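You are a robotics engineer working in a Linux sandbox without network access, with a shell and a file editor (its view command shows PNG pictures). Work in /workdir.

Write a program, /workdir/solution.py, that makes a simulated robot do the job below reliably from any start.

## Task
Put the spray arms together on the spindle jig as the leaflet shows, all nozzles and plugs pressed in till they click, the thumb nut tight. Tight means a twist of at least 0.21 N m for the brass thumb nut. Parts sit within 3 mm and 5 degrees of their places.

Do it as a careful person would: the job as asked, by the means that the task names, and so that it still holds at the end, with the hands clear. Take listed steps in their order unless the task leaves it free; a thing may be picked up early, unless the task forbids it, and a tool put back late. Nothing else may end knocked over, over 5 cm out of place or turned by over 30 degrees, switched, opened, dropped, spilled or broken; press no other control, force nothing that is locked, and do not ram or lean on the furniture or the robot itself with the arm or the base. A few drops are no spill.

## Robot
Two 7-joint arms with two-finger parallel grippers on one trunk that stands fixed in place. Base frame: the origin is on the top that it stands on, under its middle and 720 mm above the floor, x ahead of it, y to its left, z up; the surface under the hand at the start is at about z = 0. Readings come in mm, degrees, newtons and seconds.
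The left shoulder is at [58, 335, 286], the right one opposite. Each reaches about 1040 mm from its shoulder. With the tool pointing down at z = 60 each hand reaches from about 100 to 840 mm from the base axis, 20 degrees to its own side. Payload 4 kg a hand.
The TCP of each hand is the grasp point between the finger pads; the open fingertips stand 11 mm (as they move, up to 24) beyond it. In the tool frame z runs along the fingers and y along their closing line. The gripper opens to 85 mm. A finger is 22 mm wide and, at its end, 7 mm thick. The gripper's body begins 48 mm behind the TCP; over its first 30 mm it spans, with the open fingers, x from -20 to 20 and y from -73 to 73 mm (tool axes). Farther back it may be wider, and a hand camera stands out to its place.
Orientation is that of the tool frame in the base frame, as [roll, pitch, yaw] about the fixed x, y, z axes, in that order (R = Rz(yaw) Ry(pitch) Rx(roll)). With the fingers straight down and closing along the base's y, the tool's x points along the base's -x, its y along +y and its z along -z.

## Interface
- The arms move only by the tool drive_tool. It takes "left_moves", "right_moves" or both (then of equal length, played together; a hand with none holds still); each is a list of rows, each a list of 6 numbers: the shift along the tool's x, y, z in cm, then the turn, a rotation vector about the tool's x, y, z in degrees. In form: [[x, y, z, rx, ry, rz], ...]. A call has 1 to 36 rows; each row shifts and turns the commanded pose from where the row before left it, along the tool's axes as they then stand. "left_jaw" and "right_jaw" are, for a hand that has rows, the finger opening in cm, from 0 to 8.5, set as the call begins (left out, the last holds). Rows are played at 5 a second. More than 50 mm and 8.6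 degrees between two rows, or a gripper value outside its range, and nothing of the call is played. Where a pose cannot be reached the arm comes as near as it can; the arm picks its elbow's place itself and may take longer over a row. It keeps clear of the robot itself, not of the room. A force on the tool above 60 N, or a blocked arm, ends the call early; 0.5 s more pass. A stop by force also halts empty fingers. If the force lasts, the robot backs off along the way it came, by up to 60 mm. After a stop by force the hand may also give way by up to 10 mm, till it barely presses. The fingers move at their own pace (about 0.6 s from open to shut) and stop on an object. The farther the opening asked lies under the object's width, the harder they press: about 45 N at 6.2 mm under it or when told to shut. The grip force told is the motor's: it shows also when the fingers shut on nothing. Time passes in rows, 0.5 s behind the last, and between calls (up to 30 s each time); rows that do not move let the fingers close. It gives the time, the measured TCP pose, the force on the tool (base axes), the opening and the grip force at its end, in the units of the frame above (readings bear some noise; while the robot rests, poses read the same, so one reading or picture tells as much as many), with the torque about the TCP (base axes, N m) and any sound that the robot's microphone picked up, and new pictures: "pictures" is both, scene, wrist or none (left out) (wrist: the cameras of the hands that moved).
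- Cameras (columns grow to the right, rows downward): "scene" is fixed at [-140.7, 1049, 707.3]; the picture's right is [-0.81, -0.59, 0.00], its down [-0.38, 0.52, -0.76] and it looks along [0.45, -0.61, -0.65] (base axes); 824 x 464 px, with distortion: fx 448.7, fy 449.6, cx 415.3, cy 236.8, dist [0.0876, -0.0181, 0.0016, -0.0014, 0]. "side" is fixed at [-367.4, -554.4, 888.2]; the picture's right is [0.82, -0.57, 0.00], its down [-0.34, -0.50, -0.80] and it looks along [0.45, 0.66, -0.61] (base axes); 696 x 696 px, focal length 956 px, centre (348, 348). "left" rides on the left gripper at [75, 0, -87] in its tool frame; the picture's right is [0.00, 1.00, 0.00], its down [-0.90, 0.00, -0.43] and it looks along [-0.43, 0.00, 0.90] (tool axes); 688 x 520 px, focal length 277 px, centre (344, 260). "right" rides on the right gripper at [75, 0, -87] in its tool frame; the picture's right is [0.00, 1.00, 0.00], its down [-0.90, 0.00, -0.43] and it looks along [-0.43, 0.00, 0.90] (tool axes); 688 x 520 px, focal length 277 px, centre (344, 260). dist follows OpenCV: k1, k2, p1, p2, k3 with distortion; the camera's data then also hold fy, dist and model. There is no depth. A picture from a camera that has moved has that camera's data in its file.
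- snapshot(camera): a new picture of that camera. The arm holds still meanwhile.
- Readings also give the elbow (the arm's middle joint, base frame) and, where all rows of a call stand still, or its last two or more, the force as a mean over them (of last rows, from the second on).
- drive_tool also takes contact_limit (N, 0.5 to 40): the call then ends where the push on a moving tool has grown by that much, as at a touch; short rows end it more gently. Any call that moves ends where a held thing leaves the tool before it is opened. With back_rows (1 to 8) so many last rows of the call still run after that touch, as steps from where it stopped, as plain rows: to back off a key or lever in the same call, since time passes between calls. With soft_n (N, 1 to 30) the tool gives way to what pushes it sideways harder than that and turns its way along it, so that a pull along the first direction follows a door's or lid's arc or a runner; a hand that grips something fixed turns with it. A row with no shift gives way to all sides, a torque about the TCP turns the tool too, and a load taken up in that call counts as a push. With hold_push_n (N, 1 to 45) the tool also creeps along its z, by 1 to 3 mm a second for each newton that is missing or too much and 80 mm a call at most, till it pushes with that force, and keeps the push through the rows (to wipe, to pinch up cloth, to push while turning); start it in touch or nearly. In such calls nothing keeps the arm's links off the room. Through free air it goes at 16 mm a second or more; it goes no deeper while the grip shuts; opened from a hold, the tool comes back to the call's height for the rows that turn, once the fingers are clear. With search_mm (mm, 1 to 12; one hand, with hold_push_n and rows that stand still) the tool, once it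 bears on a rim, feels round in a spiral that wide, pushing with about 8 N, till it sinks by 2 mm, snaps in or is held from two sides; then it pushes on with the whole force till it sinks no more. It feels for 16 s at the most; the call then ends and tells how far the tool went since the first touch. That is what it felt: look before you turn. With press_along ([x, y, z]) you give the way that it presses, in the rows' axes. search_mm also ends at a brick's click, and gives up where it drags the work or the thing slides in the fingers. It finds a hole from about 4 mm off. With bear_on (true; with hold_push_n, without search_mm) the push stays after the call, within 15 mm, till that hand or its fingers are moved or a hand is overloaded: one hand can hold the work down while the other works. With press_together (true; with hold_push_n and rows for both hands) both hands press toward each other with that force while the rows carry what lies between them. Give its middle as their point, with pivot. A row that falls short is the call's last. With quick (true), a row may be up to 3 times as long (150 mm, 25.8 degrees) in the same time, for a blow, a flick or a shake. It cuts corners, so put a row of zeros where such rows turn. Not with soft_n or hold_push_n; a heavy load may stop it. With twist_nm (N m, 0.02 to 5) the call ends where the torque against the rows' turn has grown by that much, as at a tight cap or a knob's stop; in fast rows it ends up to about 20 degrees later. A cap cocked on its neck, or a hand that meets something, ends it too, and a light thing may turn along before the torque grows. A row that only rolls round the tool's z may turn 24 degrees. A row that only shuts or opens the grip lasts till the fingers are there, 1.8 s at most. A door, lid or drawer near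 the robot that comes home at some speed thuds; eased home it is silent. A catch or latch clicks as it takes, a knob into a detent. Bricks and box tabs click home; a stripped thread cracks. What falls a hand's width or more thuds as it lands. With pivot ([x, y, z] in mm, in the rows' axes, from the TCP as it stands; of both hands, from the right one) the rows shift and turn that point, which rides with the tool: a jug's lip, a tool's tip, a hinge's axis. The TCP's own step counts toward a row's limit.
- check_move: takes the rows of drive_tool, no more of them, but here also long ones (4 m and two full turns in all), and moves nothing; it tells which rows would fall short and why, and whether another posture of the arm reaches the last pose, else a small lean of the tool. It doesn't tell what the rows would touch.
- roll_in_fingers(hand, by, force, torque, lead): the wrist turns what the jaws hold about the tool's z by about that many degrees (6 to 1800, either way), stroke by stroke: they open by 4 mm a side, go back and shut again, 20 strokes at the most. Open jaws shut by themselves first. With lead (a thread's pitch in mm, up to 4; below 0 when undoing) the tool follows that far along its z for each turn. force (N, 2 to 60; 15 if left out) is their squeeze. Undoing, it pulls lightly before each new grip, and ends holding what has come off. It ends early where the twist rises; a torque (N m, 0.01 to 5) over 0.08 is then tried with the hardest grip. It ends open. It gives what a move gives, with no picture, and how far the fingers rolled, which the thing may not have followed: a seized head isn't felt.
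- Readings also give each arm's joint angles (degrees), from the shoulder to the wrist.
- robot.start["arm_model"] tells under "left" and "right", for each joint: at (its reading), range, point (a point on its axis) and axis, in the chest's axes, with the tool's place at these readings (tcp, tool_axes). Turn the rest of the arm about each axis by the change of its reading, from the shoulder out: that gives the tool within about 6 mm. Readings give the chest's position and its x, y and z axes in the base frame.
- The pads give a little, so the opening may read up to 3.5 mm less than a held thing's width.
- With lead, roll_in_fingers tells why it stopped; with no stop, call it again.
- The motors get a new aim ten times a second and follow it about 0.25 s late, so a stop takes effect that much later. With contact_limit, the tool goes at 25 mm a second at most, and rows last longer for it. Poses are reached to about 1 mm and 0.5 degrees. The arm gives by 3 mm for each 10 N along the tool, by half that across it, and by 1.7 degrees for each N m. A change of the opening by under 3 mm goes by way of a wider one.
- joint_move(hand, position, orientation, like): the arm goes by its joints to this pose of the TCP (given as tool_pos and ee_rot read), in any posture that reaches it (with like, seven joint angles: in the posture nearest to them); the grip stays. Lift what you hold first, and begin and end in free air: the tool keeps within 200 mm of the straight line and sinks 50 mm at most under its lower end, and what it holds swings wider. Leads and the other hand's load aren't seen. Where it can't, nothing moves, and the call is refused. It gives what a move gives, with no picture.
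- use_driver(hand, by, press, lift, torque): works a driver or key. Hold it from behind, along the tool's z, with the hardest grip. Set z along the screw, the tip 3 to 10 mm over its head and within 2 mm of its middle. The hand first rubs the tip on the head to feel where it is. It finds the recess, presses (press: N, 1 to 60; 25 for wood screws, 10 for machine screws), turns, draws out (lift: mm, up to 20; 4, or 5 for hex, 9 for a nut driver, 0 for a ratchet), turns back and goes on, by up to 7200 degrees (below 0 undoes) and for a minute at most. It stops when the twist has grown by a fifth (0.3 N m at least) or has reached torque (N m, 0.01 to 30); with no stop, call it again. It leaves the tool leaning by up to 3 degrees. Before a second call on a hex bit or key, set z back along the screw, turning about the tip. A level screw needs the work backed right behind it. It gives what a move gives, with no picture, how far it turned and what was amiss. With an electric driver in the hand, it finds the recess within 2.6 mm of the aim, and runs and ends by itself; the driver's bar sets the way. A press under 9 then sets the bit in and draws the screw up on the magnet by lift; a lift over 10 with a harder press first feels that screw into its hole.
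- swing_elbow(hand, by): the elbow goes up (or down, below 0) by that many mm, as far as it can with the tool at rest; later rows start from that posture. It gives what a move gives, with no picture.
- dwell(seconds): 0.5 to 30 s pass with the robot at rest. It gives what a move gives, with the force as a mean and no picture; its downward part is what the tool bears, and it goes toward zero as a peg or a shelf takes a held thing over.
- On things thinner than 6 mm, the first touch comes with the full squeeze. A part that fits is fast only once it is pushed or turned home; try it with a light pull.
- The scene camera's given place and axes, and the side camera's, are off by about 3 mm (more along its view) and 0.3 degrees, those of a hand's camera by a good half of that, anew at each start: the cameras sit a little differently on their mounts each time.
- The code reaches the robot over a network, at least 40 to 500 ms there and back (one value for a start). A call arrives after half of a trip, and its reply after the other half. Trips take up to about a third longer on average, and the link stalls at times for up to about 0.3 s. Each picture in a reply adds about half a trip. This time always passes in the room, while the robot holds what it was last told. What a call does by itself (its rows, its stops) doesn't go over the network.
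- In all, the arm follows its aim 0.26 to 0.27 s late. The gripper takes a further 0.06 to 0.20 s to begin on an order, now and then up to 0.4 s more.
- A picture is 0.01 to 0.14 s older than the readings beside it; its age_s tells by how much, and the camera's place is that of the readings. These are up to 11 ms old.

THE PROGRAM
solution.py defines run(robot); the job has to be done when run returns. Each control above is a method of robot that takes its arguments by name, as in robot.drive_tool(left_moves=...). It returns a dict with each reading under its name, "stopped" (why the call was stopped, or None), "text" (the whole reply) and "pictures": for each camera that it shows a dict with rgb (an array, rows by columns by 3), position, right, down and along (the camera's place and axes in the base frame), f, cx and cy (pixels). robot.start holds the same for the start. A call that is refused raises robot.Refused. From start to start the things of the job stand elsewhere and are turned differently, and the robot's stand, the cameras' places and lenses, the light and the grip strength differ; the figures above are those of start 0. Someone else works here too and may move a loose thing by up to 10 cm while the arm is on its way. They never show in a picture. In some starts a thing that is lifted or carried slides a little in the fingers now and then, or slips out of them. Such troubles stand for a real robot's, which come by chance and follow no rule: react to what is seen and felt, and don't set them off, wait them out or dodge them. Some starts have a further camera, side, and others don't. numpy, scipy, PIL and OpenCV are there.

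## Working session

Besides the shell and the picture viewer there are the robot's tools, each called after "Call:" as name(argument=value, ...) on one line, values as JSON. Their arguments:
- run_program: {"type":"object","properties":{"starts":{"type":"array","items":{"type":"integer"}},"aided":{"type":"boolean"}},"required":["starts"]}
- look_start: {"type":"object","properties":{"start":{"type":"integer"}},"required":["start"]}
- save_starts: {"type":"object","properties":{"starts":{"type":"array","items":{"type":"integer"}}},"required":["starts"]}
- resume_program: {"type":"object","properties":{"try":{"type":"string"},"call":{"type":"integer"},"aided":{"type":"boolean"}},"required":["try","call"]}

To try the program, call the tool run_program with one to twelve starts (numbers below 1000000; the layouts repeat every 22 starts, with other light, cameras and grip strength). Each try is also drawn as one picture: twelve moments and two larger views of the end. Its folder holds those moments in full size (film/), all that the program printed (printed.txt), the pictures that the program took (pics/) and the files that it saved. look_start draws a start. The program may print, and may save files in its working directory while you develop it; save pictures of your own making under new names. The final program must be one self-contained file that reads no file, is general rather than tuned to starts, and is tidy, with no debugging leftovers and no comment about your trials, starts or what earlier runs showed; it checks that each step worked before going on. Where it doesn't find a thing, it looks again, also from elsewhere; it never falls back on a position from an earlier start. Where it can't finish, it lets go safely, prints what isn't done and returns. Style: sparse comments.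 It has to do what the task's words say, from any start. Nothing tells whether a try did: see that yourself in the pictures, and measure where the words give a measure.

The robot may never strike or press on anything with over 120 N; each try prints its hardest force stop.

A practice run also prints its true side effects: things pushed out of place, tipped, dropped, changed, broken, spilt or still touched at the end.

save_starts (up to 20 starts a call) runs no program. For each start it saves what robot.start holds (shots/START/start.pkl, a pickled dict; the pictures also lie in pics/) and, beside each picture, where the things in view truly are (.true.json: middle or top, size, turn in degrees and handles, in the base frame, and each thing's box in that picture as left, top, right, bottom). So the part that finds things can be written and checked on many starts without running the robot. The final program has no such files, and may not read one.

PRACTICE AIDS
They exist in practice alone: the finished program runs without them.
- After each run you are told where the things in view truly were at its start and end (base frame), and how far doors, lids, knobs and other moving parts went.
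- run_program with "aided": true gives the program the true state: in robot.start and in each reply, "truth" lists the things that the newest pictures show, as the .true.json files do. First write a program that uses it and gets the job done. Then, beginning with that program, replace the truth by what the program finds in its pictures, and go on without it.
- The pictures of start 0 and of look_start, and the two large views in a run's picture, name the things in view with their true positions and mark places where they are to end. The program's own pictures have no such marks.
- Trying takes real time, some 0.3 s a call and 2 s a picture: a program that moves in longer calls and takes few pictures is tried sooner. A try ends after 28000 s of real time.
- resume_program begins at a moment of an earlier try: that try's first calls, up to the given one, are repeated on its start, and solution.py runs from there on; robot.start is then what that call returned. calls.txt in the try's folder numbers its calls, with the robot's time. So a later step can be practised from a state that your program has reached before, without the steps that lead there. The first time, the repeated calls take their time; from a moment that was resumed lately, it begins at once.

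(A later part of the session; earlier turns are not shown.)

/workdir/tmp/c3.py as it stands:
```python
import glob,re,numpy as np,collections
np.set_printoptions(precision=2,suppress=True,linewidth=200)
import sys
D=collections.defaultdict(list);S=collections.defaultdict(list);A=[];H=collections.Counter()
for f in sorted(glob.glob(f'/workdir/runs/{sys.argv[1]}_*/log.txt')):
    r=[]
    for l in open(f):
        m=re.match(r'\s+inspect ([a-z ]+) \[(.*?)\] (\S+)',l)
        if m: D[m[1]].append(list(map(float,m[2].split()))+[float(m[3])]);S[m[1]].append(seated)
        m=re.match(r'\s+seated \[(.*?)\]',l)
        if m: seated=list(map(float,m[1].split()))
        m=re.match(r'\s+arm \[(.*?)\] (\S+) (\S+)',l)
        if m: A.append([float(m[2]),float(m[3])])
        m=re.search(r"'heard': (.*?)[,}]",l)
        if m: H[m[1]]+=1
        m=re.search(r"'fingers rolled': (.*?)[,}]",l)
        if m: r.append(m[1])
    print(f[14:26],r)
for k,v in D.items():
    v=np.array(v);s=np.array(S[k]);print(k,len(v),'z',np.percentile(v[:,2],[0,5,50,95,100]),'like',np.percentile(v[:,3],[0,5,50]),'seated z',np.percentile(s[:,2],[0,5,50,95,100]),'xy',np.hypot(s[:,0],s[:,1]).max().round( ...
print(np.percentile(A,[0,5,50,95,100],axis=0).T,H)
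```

Call:
run_program(starts=[0,4,7,2,10,14,15,16,17,18,19,20])

```text
start 0: the program ran to its end; ended at 881 s after 366 calls; force stops 0; side effects: none; picture: runs/022_start0/film.png
truly, at the start (base frame, mm): wash arm middle [205.0, 538.0, 9.0], turned 4.0 degrees; rinse arm middle [298.0, 86.0, 8.0], turned -8.0 degrees; bearing bush middle [541.0, 581.0, 6.0], turned -140.0 degrees; spacer sleeve middle [609.0, 636.0, 14.0], turned -97.0 degrees; thrust ring middle [385.0, 10.0, 5.0], turned 40.0 degrees; wash nozzle middle [49.0, 638.0, 12.0], turned -171.0 degrees; wash nozzle middle [478.0, 579.0, 12.0], turned 77.0 degrees; wash nozzle middle [537.0, 737.0, 12.0], turned 3.0 degrees; large end plug middle [429.0, 641.0, 12.0], turned -106.0 degrees; wash nozzle middle [118.0, 695.0, 12.0], turned -39.0 degrees; wash nozzle middle [77.0, 744.0, 12.0], turned 91.0 degrees; wash nozzle middle [306.0, 774.0, 12.0], turned 154.0 degrees; large end plug middle [372.0, 741.0, 12.0], turned 174.0 degrees; rinse nozzle middle [343.0, -10.0, 12.0], turned 90.0 degrees; small end plug middle [73.0, -42.0, 12.0], turned 66.0 degrees; small end plug middle [479.0, 47.0, 12.0], turned -89.0 degrees
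truly, at the end (base frame, mm): wash arm middle [295.0, 320.0, 41.0], turned 90.0 degrees; rinse arm middle [296.0, 320.0, 85.0], turned 0.0 degrees; spacer sleeve middle [295.0, 320.0, 64.0], turned 173.0 degrees; thrust ring middle [294.0, 320.0, 97.0], turned 39.0 degrees; wash nozzle middle [296.0, 428.0, 53.0], turned 173.0 degrees; wash nozzle middle [295.0, 370.0, 53.0], turned 20.0 degrees; wash nozzle middle [295.0, 399.0, 53.0], turned 160.0 degrees; large end plug middle [296.0, 460.0, 53.0], turned -115.0 degrees; wash nozzle middle [295.0, 212.0, 53.0], turned -92.0 degrees; wash nozzle middle [295.0, 241.0, 53.0], turned -18.0 degrees; wash nozzle middle [295.0, 270.0, 53.0], turned 59.0 degrees; large end plug middle [295.0, 180.0, 53.0], turned 73.0 degrees; rinse nozzle middle [348.0, 321.0, 96.0], turned 165.0 degrees; small end plug middle [176.0, 320.0, 96.0], turned 101.0 degrees; small end plug middle [416.0, 321.0, 95.0], turned -37.0 degrees; rinse nozzle middle [244.0, 320.0, 96.0], turned -161.0 degrees
the thumb nut was not where it had been seen
The spray arms are assembled and the thumb nut is tight.

start 4: the program ran to its end; ended at 52 s after 32 calls; force stops 0; side effects: none; picture: runs/022_start4/film.png
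truly, at the start (base frame, mm): wash arm middle [364.0, 497.0, 9.0], turned 2.0 degrees; rinse arm middle [342.0, 56.0, 8.0], turned -2.0 degrees; bearing bush middle [435.0, 574.0, 6.0], turned -75.0 degrees; spacer sleeve middle [308.0, 687.0, 14.0], turned -162.0 degrees; thrust ring middle [134.0, 14.0, 5.0], turned 34.0 degrees; wash nozzle middle [46.0, 589.0, 12.0], turned -94.0 degrees; wash nozzle middle [519.0, 552.0, 12.0], turned 102.0 degrees; wash nozzle middle [81.0, 445.0, 12.0], turned -40.0 degrees; large end plug middle [125.0, 710.0, 12.0], turned -130.0 degrees; wash nozzle middle [174.0, 377.0, 12.0], turned -112.0 degrees; wash nozzle middle [429.0, 693.0, 12.0], turned -3.0 degrees; wash nozzle middle [505.0, 601.0, 12.0], turned -60.0 degrees; large end plug middle [576.0, 537.0, 12.0], turned -142.0 degrees; rinse nozzle middle [184.0, 75.0, 12.0], turned 79.0 degrees; small end plug middle [79.0, -54.0, 12.0], turned 27.0 degrees; small end plug middle [398.0, 4.0, 12.0], turned -165.0 degrees
truly, at the end (base frame, mm): wash arm middle [364.0, 497.0, 9.0], turned 2.0 degrees; rinse arm middle [342.0, 56.0, 8.0], turned -2.0 degrees; bearing bush middle [435.0, 574.0, 6.0], turned -75.0 degrees; spacer sleeve middle [308.0, 687.0, 14.0], turned -162.0 degrees; thrust ring middle [134.0, 14.0, 5.0], turned 34.0 degrees; wash nozzle middle [46.0, 589.0, 12.0], turned -94.0 degrees; wash nozzle middle [519.0, 552.0, 12.0], turned 102.0 degrees; wash nozzle middle [81.0, 445.0, 12.0], turned -40.0 degrees; large end plug middle [125.0, 710.0, 12.0], turned -130.0 degrees; wash nozzle middle [174.0, 377.0, 12.0], turned -112.0 degrees; wash nozzle middle [429.0, 693.0, 12.0], turned -3.0 degrees; wash nozzle middle [505.0, 601.0, 12.0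], turned -60.0 degrees; large end plug middle [576.0, 537.0, 12.0], turned -142.0 degrees; rinse nozzle middle [184.0, 75.0, 12.0], turned 79.0 degrees; small end plug middle [79.0, -54.0, 12.0], turned 27.0 degrees; small end plug middle [398.0, 4.0, 12.0], turned -165.0 degrees
Stopped: the hand does not get to its place.
Not done: fit 1 x bearing bush, fit 1 x wash arm, fit 6 x wash nozzle, fit 2 x large end plug, fit 1 x spacer sleeve, fit 1 x rinse arm, fit 4 x rinse nozzle, fit 2 x small end plug, fit 1 x thrust ring, fit 1 x thumb nut, tighten the thumb nut.

start 7: the program ran to its end; ended at 853 s after 367 calls; force stops 0; side effects: none; picture: runs/022_start7/film.png
truly, at the start (base frame, mm): wash arm middle [207.0, 506.0, 9.0], turned 177.0 degrees; rinse arm middle [331.0, 56.0, 8.0], turned 1.0 degrees; bearing bush middle [609.0, 632.0, 6.0], turned -177.0 degrees; spacer sleeve middle [470.0, 580.0, 14.0], turned -170.0 degrees; thrust ring middle [443.0, -19.0, 5.0], turned -77.0 degrees; wash nozzle middle [212.0, 717.0, 12.0], turned -142.0 degrees; wash nozzle middle [165.0, 587.0, 12.0], turned 55.0 degrees; wash nozzle middle [106.0, 383.0, 12.0], turned 3.0 degrees; large end plug middle [534.0, 572.0, 12.0], turned 69.0 degrees; wash nozzle middle [170.0, 270.0, 12.0], turned 49.0 degrees; wash nozzle middle [499.0, 642.0, 12.0], turned -66.0 degrees; wash nozzle middle [341.0, 705.0, 12.0], turned 153.0 degrees; large end plug middle [663.0, 510.0, 12.0], turned -74.0 degrees; rinse nozzle middle [137.0, 163.0, 12.0], turned -8.0 degrees; small end plug middle [53.0, -129.0, 12.0], turned 147.0 degrees; small end plug middle [135.0, 43.0, 12.0], turned -94.0 degrees
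truly, at the end (base frame, mm): wash arm middle [345.0, 269.0, 41.0], turned 90.0 degrees; rinse arm middle [345.0, 270.0, 85.0], turned 180.0 degrees; bearing bush middle [345.0, 270.0, 26.0], turned 87.0 degrees; spacer sleeve middle [346.0, 270.0, 64.0], turned 111.0 degrees; thrust ring middle [345.0, 269.0, 97.0], turned -14.0 degrees; wash nozzle middle [345.0, 219.0, 53.0], turned 105.0 degrees; wash nozzle middle [346.0, 377.0, 53.0], turned 87.0 degrees; wash nozzle middle [345.0, 348.0, 53.0], turned 23.0 degrees; large end plug middle [346.0, 409.0, 53.0], turned 75.0 degrees; wash nozzle middle [345.0, 319.0, 53.0], turned -154.0 degrees; wash nozzle middle [344.0, 161.0, 53.0], turned -103.0 degrees; wash nozzle middle [345.0, 190.0, 53.0], turned 86.0 degrees; large end plug middle [344.0, 129.0, 53.0], turned 100.0 degrees; rinse nozzle middle [293.0, 271.0, 95.0], turned 35.0 degrees; small end plug middle [225.0, 271.0, 95.0], turned 134.0 degrees; small end plug middle [465.0, 270.0, 95.0], turned -28.0 degrees
the large end plug was not where it had been seen
The spray arms are assembled and the thumb nut is tight.

start 2: the program ran to its end; ended at 836 s after 402 calls; force stops 0; side effects: none; picture: runs/022_start2/film.png
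truly, at the start (base frame, mm): wash arm middle [336.0, 594.0, 9.0], turned -2.0 degrees; rinse arm middle [354.0, 153.0, 8.0], turned -2.0 degrees; bearing bush middle [449.0, 806.0, 6.0], turned -134.0 degrees; spacer sleeve middle [519.0, 676.0, 14.0], turned -19.0 degrees; thrust ring middle [640.0, 29.0, 5.0], turned 114.0 degrees; wash nozzle middle [427.0, 657.0, 12.0], turned 172.0 degrees; wash nozzle middle [146.0, 381.0, 12.0], turned -61.0 degrees; wash nozzle middle [607.0, 711.0, 12.0], turned -72.0 degrees; large end plug middle [438.0, 716.0, 12.0], turned -109.0 degrees; wash nozzle middle [155.0, 437.0, 12.0], turned -65.0 degrees; wash nozzle middle [158.0, 475.0, 12.0], turned 159.0 degrees; wash nozzle middle [152.0, 608.0, 12.0], turned -162.0 degrees; large end plug middle [119.0, 768.0, 12.0], turned 4.0 degrees; rinse nozzle middle [142.0, 279.0, 12.0], turned 170.0 degrees; small end plug middle [88.0, 98.0, 12.0], turned -57.0 degrees; small end plug middle [589.0, 80.0, 12.0], turned 131.0 degrees
truly, at the end (base frame, mm): wash arm middle [345.0, 370.0, 41.0], turned 90.0 degrees; rinse arm middle [345.0, 370.0, 85.0], turned 0.0 degrees; bearing bush middle [345.0, 370.0, 26.0], turned -110.0 degrees; spacer sleeve middle [345.0, 371.0, 64.0], turned -64.0 degrees; thrust ring middle [345.0, 371.0, 97.0], turned 90.0 degrees; wash nozzle middle [345.0, 449.0, 53.0], turned -150.0 degrees; wash nozzle middle [345.0, 320.0, 53.0], turned -125.0 degrees; wash nozzle middle [345.0, 478.0, 53.0], turned -152.0 degrees; wash nozzle middle [345.0, 291.0, 53.0], turned -31.0 degrees; wash nozzle middle [345.0, 262.0, 53.0], turned -172.0 degrees; wash nozzle middle [345.0, 420.0, 53.0], turned -178.0 degrees; large end plug middle [345.0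, 230.0, 53.0], turned -12.0 degrees; rinse nozzle middle [293.0, 370.0, 96.0], turned -175.0 degrees; small end plug middle [465.0, 369.0, 96.0], turned -29.0 degrees; small end plug middle [225.0, 370.0, 95.0], turned -120.0 degrees; rinse nozzle middle [261.0, 370.0, 96.0], turned 117.0 degrees
the bearing bush was not where it had been seen
the large end plug slipped out of the fingers
The spray arms are assembled and the thumb nut is tight.

start 10: the program ran to its end; ended at 865 s after 378 calls; force stops 0; side effects: none; picture: runs/022_start10/film.png
truly, at the start (base frame, mm): wash arm middle [350.0, 592.0, 9.0], turned 1.0 degrees; rinse arm middle [350.0, 152.0, 8.0], turned 2.0 degrees; bearing bush middle [616.0, 728.0, 6.0], turned 103.0 degrees; spacer sleeve middle [77.0, 676.0, 14.0], turned 27.0 degrees; thrust ring middle [615.0, 68.0, 5.0], turned 9.0 degrees; wash nozzle middle [465.0, 681.0, 12.0], turned -1.0 degrees; wash nozzle middle [152.0, 487.0, 12.0], turned 150.0 degrees; wash nozzle middle [178.0, 821.0, 12.0], turned -152.0 degrees; large end plug middle [51.0, 600.0, 12.0], turned 123.0 degrees; wash nozzle middle [546.0, 649.0, 12.0], turned 133.0 degrees; wash nozzle middle [532.0, 824.0, 12.0], turned -143.0 degrees; wash nozzle middle [104.0, 566.0, 12.0], turned 16.0 degrees; large end plug middle [377.0, 784.0, 12.0], turned -120.0 degrees; rinse nozzle middle [263.0, 107.0, 12.0], turned -177.0 degrees; small end plug middle [126.0, 76.0, 12.0], turned 159.0 degrees; small end plug middle [171.0, 138.0, 12.0], turned -74.0 degrees
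truly, at the end (base frame, mm): wash arm middle [345.0, 371.0, 41.0], turned 90.0 degrees; rinse arm middle [345.0, 370.0, 85.0], turned 0.0 degrees; bearing bush middle [345.0, 370.0, 26.0], turned 3.0 degrees; spacer sleeve middle [345.0, 369.0, 64.0], turned -19.0 degrees; thrust ring middle [345.0, 370.0, 97.0], turned -20.0 degrees; wash nozzle middle [345.0, 421.0, 53.0], turned 18.0 degrees; wash nozzle middle [345.0, 321.0, 53.0], turned 81.0 degrees; wash nozzle middle [345.0, 263.0, 53.0], turned 145.0 degrees; large end plug middle [345.0, 231.0, 53.0], turned 115.0 degrees; wash nozzle middle [345.0, 450.0, 53.0], turned 101.0 degrees; wash nozzle middle [345.0, 479.0, 53.0], turned -80.0 degrees; wash nozzle middle [345.0, 292.0, 53.0], turned 24.0 degrees; large end plug middle [345.0, 511.0, 53.0], turned -122.0 degrees; rinse nozzle middle [397.0, 370.0, 96.0], turned -90.0 degrees; small end plug middle [225.0, 371.0, 96.0], turned 179.0 degrees; small end plug middle [465.0, 369.0, 96.0], turned -75.0 degrees
the rinse arm slipped out of the fingers
The spray arms are assembled and the thumb nut is tight.

start 14: the program ran to its end; ended at 936 s after 406 calls; force stops 0; side effects: none; picture: runs/022_start14/film.png
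truly, at the start (base frame, mm): wash arm middle [329.0, 596.0, 9.0], turned -1.0 degrees; rinse arm middle [327.0, 141.0, 8.0], turned -7.0 degrees; bearing bush middle [157.0, 791.0, 6.0], turned -93.0 degrees; spacer sleeve middle [473.0, 816.0, 14.0], turned -179.0 degrees; thrust ring middle [395.0, -28.0, 5.0], turned -90.0 degrees; wash nozzle middle [158.0, 372.0, 12.0], turned 86.0 degrees; wash nozzle middle [579.0, 708.0, 12.0], turned -124.0 degrees; wash nozzle middle [631.0, 699.0, 12.0], turned -68.0 degrees; large end plug middle [468.0, 697.0, 12.0], turned 0.0 degrees; wash nozzle middle [142.0, 471.0, 12.0], turned 87.0 degrees; wash nozzle middle [180.0, 543.0, 12.0], turned 17.0 degrees; wash nozzle middle [177.0, 690.0, 12.0], turned 86.0 degrees; large end plug middle [75.0, 707.0, 12.0], turned 63.0 degrees; rinse nozzle middle [182.0, 304.0, 12.0], turned -120.0 degrees; small end plug middle [177.0, 210.0, 12.0], turned -53.0 degrees; small end plug middle [577.0, 50.0, 12.0], turned 28.0 degrees
truly, at the end (base frame, mm): wash arm middle [345.0, 370.0, 41.0], turned 90.0 degrees; rinse arm middle [344.0, 370.0, 85.0], turned 0.0 degrees; bearing bush middle [345.0, 370.0, 26.0], turned -115.0 degrees; spacer sleeve middle [344.0, 370.0, 64.0], turned 71.0 degrees; thrust ring middle [345.0, 370.0, 97.0], turned -82.0 degrees; wash nozzle middle [345.0, 319.0, 53.0], turned 12.0 degrees; wash nozzle middle [344.0, 478.0, 53.0], turned 135.0 degrees; wash nozzle middle [345.0, 449.0, 53.0], turned -15.0 degrees; large end plug middle [344.0, 510.0, 53.0], turned -1.0 degrees; wash nozzle middle [345.0, 291.0, 53.0], turned 98.0 degrees; wash nozzle middle [346.0, 262.0, 54.0], turned 48.0 degrees; wash nozzle middle [345.0, 420.0, 53.0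], turned 41.0 degrees; large end plug middle [346.0, 230.0, 53.0], turned -4.0 degrees; rinse nozzle middle [259.0, 371.0, 95.0], turned -110.0 degrees; small end plug middle [224.0, 371.0, 95.0], turned -62.0 degrees; small end plug middle [464.0, 369.0, 96.0], turned 89.0 degrees
the wash nozzle was not where it had been seen
The spray arms are assembled and the thumb nut is tight.

start 15: the program ran to its end; ended at 855 s after 394 calls; force stops 0; side effects: none; picture: runs/022_start15/film.png
truly, at the start (base frame, mm): wash arm middle [328.0, 476.0, 9.0], turned -1.0 degrees; rinse arm middle [332.0, 37.0, 8.0], turned -1.0 degrees; bearing bush middle [494.0, 581.0, 6.0], turned -53.0 degrees; spacer sleeve middle [361.0, 702.0, 14.0], turned 129.0 degrees; thrust ring middle [391.0, -41.0, 5.0], turned 179.0 degrees; wash nozzle middle [175.0, 609.0, 12.0], turned 99.0 degrees; wash nozzle middle [297.0, 713.0, 12.0], turned 125.0 degrees; wash nozzle middle [406.0, 717.0, 12.0], turned -126.0 degrees; large end plug middle [438.0, 559.0, 12.0], turned -169.0 degrees; wash nozzle middle [118.0, 461.0, 12.0], turned 20.0 degrees; wash nozzle middle [132.0, 631.0, 12.0], turned -121.0 degrees; wash nozzle middle [409.0, 675.0, 12.0], turned -178.0 degrees; large end plug middle [65.0, 570.0, 12.0], turned 79.0 degrees; rinse nozzle middle [148.0, 113.0, 12.0], turned 51.0 degrees; small end plug middle [543.0, -56.0, 12.0], turned -27.0 degrees; small end plug middle [90.0, 56.0, 12.0], turned -119.0 degrees
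truly, at the end (base frame, mm): wash arm middle [345.0, 271.0, 41.0], turned -90.0 degrees; rinse arm middle [346.0, 270.0, 85.0], turned -180.0 degrees; bearing bush middle [345.0, 270.0, 26.0], turned 72.0 degrees; spacer sleeve middle [345.0, 270.0, 64.0], turned 125.0 degrees; thrust ring middle [345.0, 270.0, 97.0], turned -176.0 degrees; wash nozzle middle [345.0, 350.0, 53.0], turned -15.0 degrees; wash nozzle middle [345.0, 221.0, 53.0], turned 78.0 degrees; wash nozzle middle [346.0, 163.0, 53.0], turned 179.0 degrees; large end plug middle [346.0, 131.0, 53.0], turned 79.0 degrees; wash nozzle middle [345.0, 321.0, 53.0], turned 41.0 degrees; wash nozzle middle [345.0, 379.0, 53.0], turned -130.0 degrees; wash nozzle middle [346.0, 192.0, 53.0], turned 98.0 degrees; large end plug middle [345.0, 411.0, 53.0], turned 81.0 degrees; rinse nozzle middle [294.0, 270.0, 96.0], turned 68.0 degrees; small end plug middle [466.0, 271.0, 95.0], turned 38.0 degrees; small end plug middle [226.0, 270.0, 95.0], turned -158.0 degrees
the bearing bush slipped out of the fingers
the wash nozzle slipped out of the fingers
The spray arms are assembled and the thumb nut is tight.

start 16: the program ran to its end; ended at 877 s after 486 calls; force stops 0; side effects: none; picture: runs/022_start16/film.png
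truly, at the start (base frame, mm): wash arm middle [350.0, 592.0, 9.0], turned -2.0 degrees; rinse arm middle [353.0, 155.0, 8.0], turned 5.0 degrees; bearing bush middle [448.0, 732.0, 6.0], turned 135.0 degrees; spacer sleeve middle [438.0, 661.0, 14.0], turned 103.0 degrees; thrust ring middle [477.0, 81.0, 5.0], turned 87.0 degrees; wash nozzle middle [482.0, 680.0, 12.0], turned 12.0 degrees; wash nozzle middle [499.0, 812.0, 12.0], turned -110.0 degrees; wash nozzle middle [402.0, 826.0, 12.0], turned -92.0 degrees; large end plug middle [117.0, 748.0, 12.0], turned -133.0 degrees; wash nozzle middle [567.0, 697.0, 12.0], turned 48.0 degrees; wash nozzle middle [351.0, 835.0, 12.0], turned 98.0 degrees; wash nozzle middle [87.0, 510.0, 12.0], turned -11.0 degrees; large end plug middle [153.0, 624.0, 12.0], turned -140.0 degrees; rinse nozzle middle [171.0, 303.0, 12.0], turned -120.0 degrees; small end plug middle [160.0, 13.0, 12.0], turned -4.0 degrees; small end plug middle [139.0, 355.0, 12.0], turned 179.0 degrees
truly, at the end (base frame, mm): wash arm middle [345.0, 370.0, 41.0], turned 90.0 degrees; rinse arm middle [346.0, 370.0, 86.0], turned -180.0 degrees; bearing bush middle [345.0, 370.0, 26.0], turned 28.0 degrees; spacer sleeve middle [345.0, 370.0, 64.0], turned 63.0 degrees; thrust ring middle [477.0, 81.0, 5.0], turned 87.0 degrees; wash nozzle middle [346.0, 291.0, 53.0], turned -40.0 degrees; wash nozzle middle [344.0, 478.0, 53.0], turned -104.0 degrees; wash nozzle middle [345.0, 420.0, 53.0], turned -143.0 degrees; large end plug middle [344.0, 510.0, 53.0], turned -177.0 degrees; wash nozzle middle [345.0, 449.0, 53.0], turned 76.0 degrees; wash nozzle middle [346.0, 262.0, 53.0], turned 60.0 degrees; wash nozzle middle [346.0, 319.0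, 54.0], turned -96.0 degrees; large end plug middle [346.0, 230.0, 53.0], turned -146.0 degrees; rinse nozzle middle [261.0, 369.0, 96.0], turned -113.0 degrees; small end plug middle [465.0, 372.0, 97.0], turned -118.0 degrees; small end plug middle [139.0, 355.0, 12.0], turned 179.0 degrees
the small end plug could not be gripped
the small end plug slipped out of the fingers
the small end plug could not be gripped
the small end plug could not be gripped
the small end plug could not be gripped
the small end plug was not where it had been seen
the small end plug could not be gripped
the small end plug could not be gripped
the small end plug could not be gripped
the small end plug could not be gripped
the small end plug was not where it had been seen
the small end plug could not be gripped
Stopped: the small end plug could not be gripped.
Not done: fit 1 x small end plug, fit 1 x thrust ring, fit 1 x thumb nut, tighten the thumb nut.

start 17: the program ran to its end; ended at 415 s after 215 calls; force stops 0; side effects: none; picture: runs/022_start17/film.png
truly, at the start (base frame, mm): wash arm middle [350.0, 592.0, 9.0], turned -2.0 degrees; rinse arm middle [348.0, 140.0, 8.0], turned -4.0 degrees; bearing bush middle [455.0, 725.0, 6.0], turned -134.0 degrees; spacer sleeve middle [150.0, 562.0, 14.0], turned -79.0 degrees; thrust ring middle [450.0, 21.0, 5.0], turned 112.0 degrees; wash nozzle middle [350.0, 825.0, 12.0], turned 89.0 degrees; wash nozzle middle [87.0, 576.0, 12.0], turned -106.0 degrees; wash nozzle middle [475.0, 788.0, 12.0], turned -167.0 degrees; large end plug middle [83.0, 755.0, 12.0], turned -45.0 degrees; wash nozzle middle [583.0, 672.0, 12.0], turned 84.0 degrees; wash nozzle middle [301.0, 786.0, 12.0], turned 37.0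 degrees; wash nozzle middle [234.0, 802.0, 12.0], turned -41.0 degrees; large end plug middle [176.0, 456.0, 12.0], turned 91.0 degrees; rinse nozzle middle [134.0, 154.0, 12.0], turned 166.0 degrees; small end plug middle [173.0, 314.0, 12.0], turned 143.0 degrees; small end plug middle [92.0, 35.0, 12.0], turned 69.0 degrees
truly, at the end (base frame, mm): wash arm middle [345.0, 371.0, 41.0], turned 90.0 degrees; rinse arm middle [348.0, 140.0, 8.0], turned -4.0 degrees; bearing bush middle [345.0, 369.0, 26.0], turned 140.0 degrees; spacer sleeve middle [150.0, 562.0, 14.0], turned -79.0 degrees; thrust ring middle [450.0, 21.0, 5.0], turned 112.0 degrees; wash nozzle middle [345.0, 421.0, 53.0], turned 42.0 degrees; wash nozzle middle [346.0, 321.0, 53.0], turned -113.0 degrees; wash nozzle middle [345.0, 450.0, 53.0], turned -159.0 degrees; large end plug middle [380.0, 642.0, 10.0], turned -108.0 degrees; wash nozzle middle [345.0, 479.0, 53.0], turned 20.0 degrees; wash nozzle middle [346.0, 263.0, 53.0], turned 32.0 degrees; wash nozzle middle [346.0, 292.0, 53.0], turned 170.0 degrees; large end plug middle [346.0, 230.0, 53.0], turned 119.0 degrees; rinse nozzle middle [134.0, 154.0, 12.0], turned 166.0 degrees; small end plug middle [173.0, 314.0, 12.0], turned 143.0 degrees; small end plug middle [92.0, 35.0, 12.0], turned 69.0 degrees
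the bearing bush slipped out of the fingers
the large end plug slipped out of the fingers
there is no room to handle the large end plug
there is no room to handle the large end plug
there is no room to handle the large end plug
there is no room to handle the large end plug
there is no room to handle the large end plug
there is no room to handle the large end plug
there is no room to handle the large end plug
there is no room to handle the large end plug
there is no room to handle the large end plug
Stopped: there is no room to handle the large end plug.
Not done: fit 1 x large end plug, fit 1 x spacer sleeve, fit 1 x rinse arm, fit 4 x rinse nozzle, fit 2 x small end plug, fit 1 x thrust ring, fit 1 x thumb nut, tighten the thumb nut.

start 18: the program ran to its end; ended at 876 s after 404 calls; force stops 0; side effects: none; picture: runs/022_start18/film.png
truly, at the start (base frame, mm): wash arm middle [225.0, 547.0, 9.0], turned 3.0 degrees; rinse arm middle [288.0, 117.0, 8.0], turned -3.0 degrees; bearing bush middle [482.0, 737.0, 6.0], turned -60.0 degrees; spacer sleeve middle [532.0, 573.0, 14.0], turned 25.0 degrees; thrust ring middle [521.0, 26.0, 5.0], turned 151.0 degrees; wash nozzle middle [582.0, 563.0, 12.0], turned -170.0 degrees; wash nozzle middle [83.0, 722.0, 12.0], turned -161.0 degrees; wash nozzle middle [391.0, 622.0, 12.0], turned -84.0 degrees; large end plug middle [427.0, 687.0, 12.0], turned -8.0 degrees; wash nozzle middle [392.0, 757.0, 12.0], turned 126.0 degrees; wash nozzle middle [106.0, 647.0, 12.0], turned 113.0 degrees; wash nozzle middle [157.0, 774.0, 12.0], turned 87.0 degrees; large end plug middle [309.0, 755.0, 12.0], turned 104.0 degrees; rinse nozzle middle [472.0, -40.0, 12.0], turned -147.0 degrees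; small end plug middle [236.0, 61.0, 12.0], turned -96.0 degrees; small end plug middle [108.0, 93.0, 12.0], turned 160.0 degrees
truly, at the end (base frame, mm): wash arm middle [295.0, 321.0, 41.0], turned 90.0 degrees; rinse arm middle [295.0, 320.0, 85.0], turned 0.0 degrees; bearing bush middle [295.0, 320.0, 26.0], turned -33.0 degrees; spacer sleeve middle [296.0, 320.0, 64.0], turned -38.0 degrees; thrust ring middle [295.0, 321.0, 97.0], turned 133.0 degrees; wash nozzle middle [295.0, 400.0, 53.0], turned 178.0 degrees; wash nozzle middle [295.0, 371.0, 53.0], turned -83.0 degrees; wash nozzle middle [296.0, 213.0, 53.0], turned -163.0 degrees; large end plug middle [296.0, 181.0, 53.0], turned -46.0 degrees; wash nozzle middle [295.0, 271.0, 53.0], turned 112.0 degrees; wash nozzle middle [295.0, 429.0, 53.0], turned 3.0 degrees; wash nozzle middle [295.0, 242.0, 53.0], turned 24.0 degrees; large end plug middle [295.0, 461.0, 53.0], turned 73.0 degrees; rinse nozzle middle [243.0, 320.0, 96.0], turned -1.0 degrees; small end plug middle [175.0, 320.0, 96.0], turned -81.0 degrees; small end plug middle [415.0, 319.0, 96.0], turned -154.0 degrees
the wash nozzle slipped out of the fingers
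the large end plug was not where it had been seen
the rinse nozzle was not where it had been seen
The spray arms are assembled and the thumb nut is tight.

start 19: the program ran to its end; ended at 874 s after 379 calls; force stops 0; side effects: none; picture: runs/022_start19/film.png
truly, at the start (base frame, mm): wash arm middle [258.0, 561.0, 9.0], turned -1.0 degrees; rinse arm middle [350.0, 102.0, 8.0], turned 2.0 degrees; bearing bush middle [654.0, 710.0, 6.0], turned 69.0 degrees; spacer sleeve middle [472.0, 764.0, 14.0], turned 80.0 degrees; thrust ring middle [75.0, 74.0, 5.0], turned -108.0 degrees; wash nozzle middle [181.0, 717.0, 12.0], turned 16.0 degrees; wash nozzle middle [428.0, 765.0, 12.0], turned 109.0 degrees; wash nozzle middle [155.0, 644.0, 12.0], turned -142.0 degrees; large end plug middle [541.0, 651.0, 12.0], turned 107.0 degrees; wash nozzle middle [481.0, 683.0, 12.0], turned 83.0 degrees; wash nozzle middle [230.0, 766.0, 12.0], turned 64.0 degrees; wash nozzle middle [608.0, 571.0, 12.0], turned -15.0 degrees; large end plug middle [486.0, 581.0, 12.0], turned -157.0 degrees; rinse nozzle middle [108.0, 250.0, 12.0], turned 75.0 degrees; small end plug middle [468.0, -23.0, 12.0], turned 1.0 degrees; small end plug middle [76.0, 180.0, 12.0], turned 40.0 degrees
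truly, at the end (base frame, mm): wash arm middle [345.0, 320.0, 41.0], turned -90.0 degrees; rinse arm middle [345.0, 320.0, 85.0], turned -180.0 degrees; bearing bush middle [345.0, 320.0, 26.0], turned -25.0 degrees; spacer sleeve middle [345.0, 321.0, 64.0], turned 21.0 degrees; thrust ring middle [344.0, 320.0, 97.0], turned -123.0 degrees; wash nozzle middle [345.0, 270.0, 53.0], turned 14.0 degrees; wash nozzle middle [345.0, 428.0, 53.0], turned 122.0 degrees; wash nozzle middle [345.0, 370.0, 53.0], turned 151.0 degrees; large end plug middle [345.0, 180.0, 53.0], turned -11.0 degrees; wash nozzle middle [345.0, 241.0, 53.0], turned 60.0 degrees; wash nozzle middle [345.0, 399.0, 53.0], turned 10.0 degrees; wash nozzle middle [345.0, 212.0, 53.0], turned -76.0 degrees; large end plug middle [346.0, 460.0, 53.0], turned -132.0 degrees; rinse nozzle middle [260.0, 319.0, 96.0], turned 70.0 degrees; small end plug middle [465.0, 321.0, 96.0], turned 8.0 degrees; small end plug middle [225.0, 319.0, 96.0], turned 168.0 degrees
the small end plug was not where it had been seen
the small end plug was not where it had been seen
The spray arms are assembled and the thumb nut is tight.

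start 20: the program ran to its end; ended at 873 s after 381 calls; force stops 0; side effects: none; picture: runs/022_start20/film.png
truly, at the start (base frame, mm): wash arm middle [299.0, 627.0, 9.0], turned 0.0 degrees; rinse arm middle [294.0, 219.0, 8.0], turned 2.0 degrees; bearing bush middle [205.0, 852.0, 6.0], turned -108.0 degrees; spacer sleeve middle [396.0, 755.0, 14.0], turned -42.0 degrees; thrust ring middle [491.0, 107.0, 5.0], turned -78.0 degrees; wash nozzle middle [470.0, 879.0, 12.0], turned 27.0 degrees; wash nozzle middle [159.0, 835.0, 12.0], turned 158.0 degrees; wash nozzle middle [510.0, 703.0, 12.0], turned -65.0 degrees; large end plug middle [462.0, 769.0, 12.0], turned 72.0 degrees; wash nozzle middle [47.0, 739.0, 12.0], turned -88.0 degrees; wash nozzle middle [103.0, 560.0, 12.0], turned -76.0 degrees; wash nozzle middle [425.0, 833.0, 12.0], turned 108.0 degrees; large end plug middle [36.0, 623.0, 12.0], turned -141.0 degrees; rinse nozzle middle [22.0, 81.0, 12.0], turned 88.0 degrees; small end plug middle [495.0, 43.0, 12.0], turned -49.0 degrees; small end plug middle [58.0, 104.0, 12.0], turned -110.0 degrees
truly, at the end (base frame, mm): wash arm middle [295.0, 420.0, 41.0], turned 90.0 degrees; rinse arm middle [295.0, 420.0, 85.0], turned 0.0 degrees; bearing bush middle [295.0, 420.0, 26.0], turned -13.0 degrees; spacer sleeve middle [295.0, 420.0, 64.0], turned -65.0 degrees; thrust ring middle [295.0, 421.0, 97.0], turned -77.0 degrees; wash nozzle middle [295.0, 370.0, 53.0], turned -82.0 degrees; wash nozzle middle [295.0, 499.0, 53.0], turned 87.0 degrees; wash nozzle middle [296.0, 528.0, 53.0], turned -81.0 degrees; large end plug middle [294.0, 280.0, 53.0], turned -29.0 degrees; wash nozzle middle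 [295.0, 470.0, 53.0], turned -127.0 degrees; wash nozzle middle [295.0, 341.0, 53.0], turned -130.0 degrees; wash nozzle middle [294.0, 312.0, 53.0], turned -9.0 degrees; large end plug middle [296.0, 560.0, 53.0], turned 124.0 degrees; rinse nozzle middle [243.0, 421.0, 96.0], turned -70.0 degrees; small end plug middle [175.0, 421.0, 95.0], turned 39.0 degrees; small end plug middle [415.0, 420.0, 96.0], turned -89.0 degrees
the large end plug was not where it had been seen
The spray arms are assembled and the thumb nut is tight.
```

```bash
cd /workdir; tail -14 runs/022_start4/log.txt | cut -c1-330; echo; grep -n "plan small" -A14 runs/022_start16/log.txt | cut -c1-260 | head -75
```

```text
  43.0 swing by=114.04386034649883 -> [ 223.7   25.2  272.5 -178.6   21. ] F [-0.1 -0.1 -0.6] gap 85.4 J3 94  
   elbow off [190.  97. -79.]
  43.9 drive moves=3 t_jaw=8.5 -> [ 223.6   25.2  272.5 -178.6   21. ] F [-1.  -0.4 -0.3] gap 85.4 J3 94  
  44.9 swing by=99.46166621536588 -> [ 223.6   25.2  272.5 -178.6   21. ] F [ 0.5 -0.4  0.1] gap 85.4 J3 94  
   elbow off [190.  97. -79.]
  45.9 drive moves=3 t_jaw=8.5 -> [ 223.6   25.2  272.5 -178.6   21. ] F [ 0.  -0.3  0.2] gap 85.4 J3 94  
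  46.9 swing by=99.46166621536588 -> [ 223.6   25.2  272.5 -178.6   21. ] F [-1.3 -0.4  0.7] gap 85.4 J3 94  
   elbow off [190.  97. -79.]
  47.8 drive moves=3 t_jaw=8.5 -> [ 223.6   25.2  272.5 -178.6   21. ] F [-0.1 -0.1 -1. ] gap 85.4 J3 94  
  48.8 swing by=99.46166621536588 -> [ 223.6   25.2  272.5 -178.6   21. ] F [-0.2 -1.1  0.2] gap 85.4 J3 94  
   elbow off [190.  97. -79.]
  50.5 drive moves=1 -> [ 224.    24.9  272.1 -178.6   21. ] F [-0.1  0.7  0.5] gap 85.4 J3 94  
  51.5 swing by=99.27033748849828 -> [ 224.3   24.9  272.2 -178.6   21. ] F [ 0.5 -0.4  0. ] gap 85.4 J3 94  
   elbow off [189.  98. -79.]

459:plan small end plug [139.38 354.83  -0.  ] room 4.6 [139.97 364.42  34.69 266.42  46.  ] stance 1 
460-  526.5 drive moves=14 t_jaw=2.9 -> [141.7 365.5  83.9 -94.4  46. ] F [ 0.3  0.3 -0.8] gap 28.8 J3 24  
461-  look
462-   confirm small end plug [-0.41 -1.26] [0.64 0.64]
463-  527.8 drive moves=3 -> [141.6 364.4  73.5 -92.5  45.9] F [ 0.  -0.4 -0.4] gap 28.8 J3 23  
464-  look
465-   confirm small end plug [-0.04 -0.18] [0.64 0.64]
466-  528.8 drive moves=7 limit=4 -> [141.6 364.6  73.5 -92.6  45.8] F [ 0.6 -0.1  0.1] gap 28.8 J3 23  
467-  529.6 drive moves=13 limit=4 -> [141.6 364.5  73.5 -92.6  45.9] F [0.6 0.8 1.1] gap 28.8 J3 23  
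468-  530.6 drive moves=2 t_jaw=2.9 -> [141.6 364.5  73.5 -92.6  45.9] F [ 0.4 -0.7  0.4] gap 28.8 J3 23  
469-  531.4 drive moves=1 -> [141.6 364.5  73.5 -92.6  45.9] F [0.3 0.7 0.9] gap 28.8 J3 23  
470-  look
471-  539.4 drive moves=16 t_jaw=8.5 -> [ 231.2  407.9  211.1 -149.8   36.9] F [-0.3  0.3  0. ] gap 85.0 J3 12  
472-  look
473-  541.9 drive moves=8 t_jaw=8.5 -> [ 171.5  334.3  195.7 -210.    24.8] F [-0.1  0.9  0.9] gap 85.0 J3 -9  
--
477:plan small end plug [160.31  13.03   0.  ] room 7.0 [160.31  13.03  34.15  51.29   0.  ] stance 1 
478-  547.4 drive moves=14 t_jaw=2.9 -> [160.2  12.8  81.2  51.3  -0.2] F [-0.5  0.1 -0.7] gap 29.3 J3 -35  
479-  549.2 swing by=39.386951952192476 -> [159.8  12.8  80.5  51.3  -0.2] F [-0.3  0.6 -1.6] gap 29.3 J3 -7  
480-   elbow off [22.  8. -3.]
481-  look
482-   confirm small end plug [-0.29 -0.47] [0.7  0.74]
483-  550.6 drive moves=3 -> [159.4  12.   58.4  50.7  -0.1] F [-0.2 -0.3 -0.7] gap 29.3 J3 -7  
484-  look
485-   confirm small end plug [0.69 0.93] [0.52 0.53]
486-  552.5 drive moves=4 limit=4 -> [161.1  13.8  39.7  47.   -0.1] F [-0.4  0.7 -0.2] gap 29.3 J3 -7  
487-  553.5 drive moves=2 limit=4 -> [161.2  13.8  33.7  47.   -0.1] F [ 0.9 -0.1  0.7] gap 29.3 J3 -6  
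488-  554.8 drive moves=2 t_jaw=0.6 -> [161.1  13.9  33.7  46.5  -0.1] F [-0.2  0.4 -0.3] gap 18.0 J3 -7  
489-   held [ 0.51 -0.06 -0.45]
490-  556.4 drive moves=4 -> [160.2  12.9  79.5  47.    0.3] F [-1.5  0.8 -0.2] gap 18.0 J3 -7  
491-put small end plug [465.5  370.79  85.  ] room 7.0 [465.02 370.61 118.7  200.36   0.  ]
--
502:plan small end plug [395.22 222.37   9.  ] room 2.0 [393.81 198.28  27.71  86.65  32.  ] stance 0 relay
503-  571.8 drive moves=7 t_jaw=2.9 -> [396.2 197.5  71.1  86.7  32.2] F [0.2 0.3 0. ] gap 29.3 J3 0  
504-  look
505-   confirm small end plug [-0.96 -0.56] [0.69 0.69]
506-  573.0 drive moves=2 -> [392.4 197.6  52.3  87.4  32. ] F [ 1.   0.1 -0.7] gap 29.3 J3 0  
507-  look
508-   confirm small end plug [0.05 0.3 ] [0.68 0.68]
509-  574.9 drive moves=4 limit=4 -> [391.5 199.3  33.6  88.   31.8] F [-0.9  0.5 -0.1] gap 29.3 J3 0  
510-  576.0 drive moves=3 limit=4 -> [393.4 197.4  27.6  87.5  32. ] F [-0.1  0.4 -0.3] gap 29.3 J3 0  
511-  577.4 drive moves=2 t_jaw=0.6 -> [393.4 197.4  27.5  87.5  32. ] F [0.6 0.9 0.5] gap 17.7 J3 0  
512-   held [-0.62  0.17  0.13]
513-  579.0 drive moves=4 -> [393.8 198.7  73.5  87.5  31.9] F [-0.7 -0.4  0. ] gap 17.7 J3 -1  
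514-put small end plug [545.7   90.22   0.  ] room 7.0 [536.45  74.2   24.72 240.   -58.  ]
515-  584.3 drive moves=23 -> [ 536.5   72.4   70.2 -120.   -58.1] F [-0.3  0.1  0. ] gap 17.7 J3 75  
516-  587.5 swing by=172.02235011501756 -> [ 537.1   73.7   70.1 -119.7  -58. ] F [ 0.  -0.2  0.8] gap 17.7 J3 11  
--
524:plan small end plug [545.7   90.22   0.  ] room 7.0 [545.7   90.22  34.15 280.     0.  ] stance 1 
525-  599.3 drive moves=10 t_jaw=2.9 -> [546.8  88.7  79.6 -80.1   0.1] F [-0.3 -0.3 -1.2] gap 28.8 J3 -8  
526-  look
527-   beside thrust ring [0.62 0.7 ] [0.73 0.75]
528-   confirm small end plug [-0.94 -1.14] [0.76 0.76]
529-  601.0 drive moves=3 -> [544.6  90.   59.2 -81.5   0.2] F [0.1 0.  0.4] gap 28.8 J3 -7  
530-  look
531-   beside thrust ring [0.38 0.76] [0.65 0.66]
532-   confirm small end plug [-0.54  0.37] [0.65 0.65]
533-  603.7 drive moves=5 limit=4 -> [543.9  89.   39.8 -75.6  -0.1] F [-0.5  0.   0.6] gap 28.8 J3 -5  
534-  604.7 drive moves=2 limit=4 -> [544.5  89.7  33.5 -75.6  -0.1] F [ 0.2 -0.2  0. ] gap 28.8 J3 -5  
535-  605.9 drive moves=2 t_jaw=0.6 -> [544.5  89.8  33.5 -75.1  -0.1] F [0.1 0.  0.2] gap 17.6 J3 -5  
536-   held [-0.32 -0.3  -0.65]
537-  608.1 drive moves=4 -> [544.2  89.6  77.2 -75.6  -0.1] F [-0.2  0.3 -0.1] gap 17.6 J3 -7  
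538-put small end plug [465.5  370.79  85.  ] room 7.0 [465.25 370.99 118.5  320.36   0.  ]
--
550:plan small end plug [138.93 354.27   0.  ] room 4.6 [140.88 366.5   34.69 260.93  46.  ] stance 1 
551-  636.6 drive moves=16 t_jaw=2.9 -> [143.6 364.3  81.3 -98.9  46.3] F [ 0.5 -0.2  0.5] gap 28.7 J3 -24  
552-  638.0 swing by=35.78957606073379 -> [144.  364.4  81.3 -99.   46. ] F [-0.7  0.3  1.1] gap 28.7 J3 -9  
553-   elbow off [-38.  13.  -0.]
554-  look
555-   confirm small end plug [ 0.04 -0.93] [0.67 0.67]
556-  639.1 drive moves=3 -> [144.  364.4  81.2 -99.   46. ] F [-0.6  0.1 -0.3] gap 28.7 J3 -9  
557-  look
558-   confirm small end plug [-0.07  0.08] [0.66 0.66]
559-  640.2 drive moves=9 limit=4 -> [144.  364.4  81.2 -99.   46. ] F [ 0.3  0.4 -0.1] gap 28.7 J3 -9  
560-  641.0 drive moves=16 limit=4 -> [144.  364.5  81.2 -99.   46. ] F [ 0.8  0.8 -0.5] gap 28.7 J3 -9  
```

```bash
cd /workdir && grep -n "large end plug slipped" -B6 -A10 runs/022_start17/log.txt | cut -c1-220; grep "found tray" runs/022_start17/log.txt; cd tmp; python c3.py 022
```

```text
325-  398.5 drive moves=2 limit=4 -> [ 81.8 754.6  34.7  -5.3   0.2] F [-1.   0.6 -0.5] gap 32.0 J3 15  
326-  399.7 drive moves=2 t_jaw=0.9 -> [ 82.  754.5  34.6  -5.3   0.2] F [-0.3 -0.4 -0.4] gap 20.5 J3 15  
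327-   held [-0.02  0.77 -0.42]
328-  401.1 drive moves=4 -> [ 81.7 755.8  81.2  -5.2  -0.1] F [-0.1  0.5  0.1] gap 20.5 J3 18  
329-put large end plug [345.25 510.16  41.  ] room 7.0 [345.25 510.17  75.61 249.85   0.  ]
330-  404.6 drive moves=14 -> [ 345.8  509.7   98.1 -110.    -0.3] F [0.4 0.2 0. ] gap 9.8 J3 -10  
331:TROUBLE the large end plug slipped out of the fingers
332-  look
333-  406.6 drive moves=4 t_jaw=8.5 -> [346.7 467.6 233.7 -90.1  -0. ] F [ 0.1  0.7 -0.3] gap 85.0 J3 -8  
334-  look
335-  408.5 drive moves=5 t_jaw=8.5 -> [345.6 588.5 182.1 -89.7  37.2] F [-0.7  0.2 -1. ] gap 85.0 J3 -10  
336-  look
337-   spare large end plug [247.5 389.9  10. ] 0.43 1
338-  410.9 drive moves=6 t_jaw=8.5 -> [260.6 594.7 226.5 -45.1  37. ] F [-0.4  0.8 -0.3] gap 85.0 J3 -1  
339-  look
340-found large end plug [391.5 636.6  10.5] 0.84 0
341-TROUBLE there is no room to handle the large end plug
found tray [302.1 705.4  -0. ] 0.77 1
found tray [278.8  35.5  -0. ] 0.65 1
022_start0/l ['1030.0', '750.0', '398.0']
022_start10/ ['1030.0', '740.0', '398.0']
022_start14/ ['1030.0', '740.0', '600.0', '38.0']
022_start15/ ['1030.0', '740.0', '398.0']
022_start16/ []
022_start17/ []
022_start18/ ['960.0', '820.0', '463.0']
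022_start19/ ['1030.0', '740.0', '398.0']
022_start2/l ['1030.0', '740.0', '398.0']
022_start20/ ['960.0', '810.0', '398.0']
022_start4/l []
022_start7/l ['1030.0', '740.0', '373.0']
bearing bush 11 z [-1.18 -1.08 -0.72 -0.42 -0.37] like [0.52 0.52 0.56] seated z [-2.61 -1.45  0.01  1.55  1.65] xy 1.3
wash arm 11 z [-0.37 -0.26  0.19  0.5   0.56] like [0.52 0.58 0.68] seated z [-1.58 -0.97  0.29  4.04  4.47] xy 1.9
wash nozzle 66 z [-2.95 -2.48 -0.69  0.85  2.43] like [0.48 0.56 0.8 ] seated z [-3.   -2.88 -1.9  -0.32  0.29] xy 2.4
large end plug 21 z [-3.28 -2.65 -1.26 -0.28  0.54] like [0.47 0.49 0.78] seated z [-2.8  -2.7  -1.54 -0.69  2.02] xy 6.5
spacer sleeve 10 z [-3.71 -3.05 -1.1   0.23  0.65] like [0.57 0.62 0.71] seated z [-0.29 -0.25 -0.1   0.27  0.41] xy 1.7
rinse arm 10 z [-0.69 -0.69 -0.47 -0.05  0.13] like [0.64 0.67 0.81] seated z [-0.28 -0.24  0.01  0.19  0.2 ] xy 0.9
rinse nozzle 40 z [-3.98 -2.73 -1.17  0.12  0.56] like [0.37 0.49 0.67] seated z [-3.4  -3.   -1.9  -1.2  -1.13] xy 1.7
small end plug 19 z [-4.21 -3.37 -1.71 -0.72  0.71] like [0.36 0.36 0.59] seated z [-3.08 -2.65 -1.67 -1.08 -1.  ] xy 2.8
thrust ring 9 z [-0.72 -0.7  -0.04  0.65  0.82] like [0.64 0.67 0.73] seated z [-0.5  -0.5   0.    0.11  0.11] xy 1.3
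thumb nut 18 z [-1.1  -1.03 -0.53  0.05  0.14] like [0.44 0.54 0.76] seated z [-0.4 -0.4  0.2  0.4  0.4] xy 1.0Traceback (most recent call last):
  File "/workdir/tmp/c3.py", line 21, in <module>
    print(np.percentile(A,[0,5,50,95,100],axis=0).T,H)
          ~~~~~~~~~~~~~^^^^^^^^^^^^^^^^^^^^^^^^^^
    return _quantile_unchecked(
        a, q, axis, out, overwrite_input, method, keepdims, weights)
    return _ureduce(a,
                    func=_quantile_ureduce_func,
    ...<5 lines>...
                    overwrite_input=overwrite_input,
                    method=method)
    r = func(a, **kwargs)
    result = _quantile(arr,
                       quantiles=q,
    ...<2 lines>...
                       out=out,
                       weights=wgt)
    slices_having_nans = np.isnan(arr[-1, ...])
                                  ~~~^^^^^^^^^
IndexError: index -1 is out of bounds for axis 0 with size 0
```

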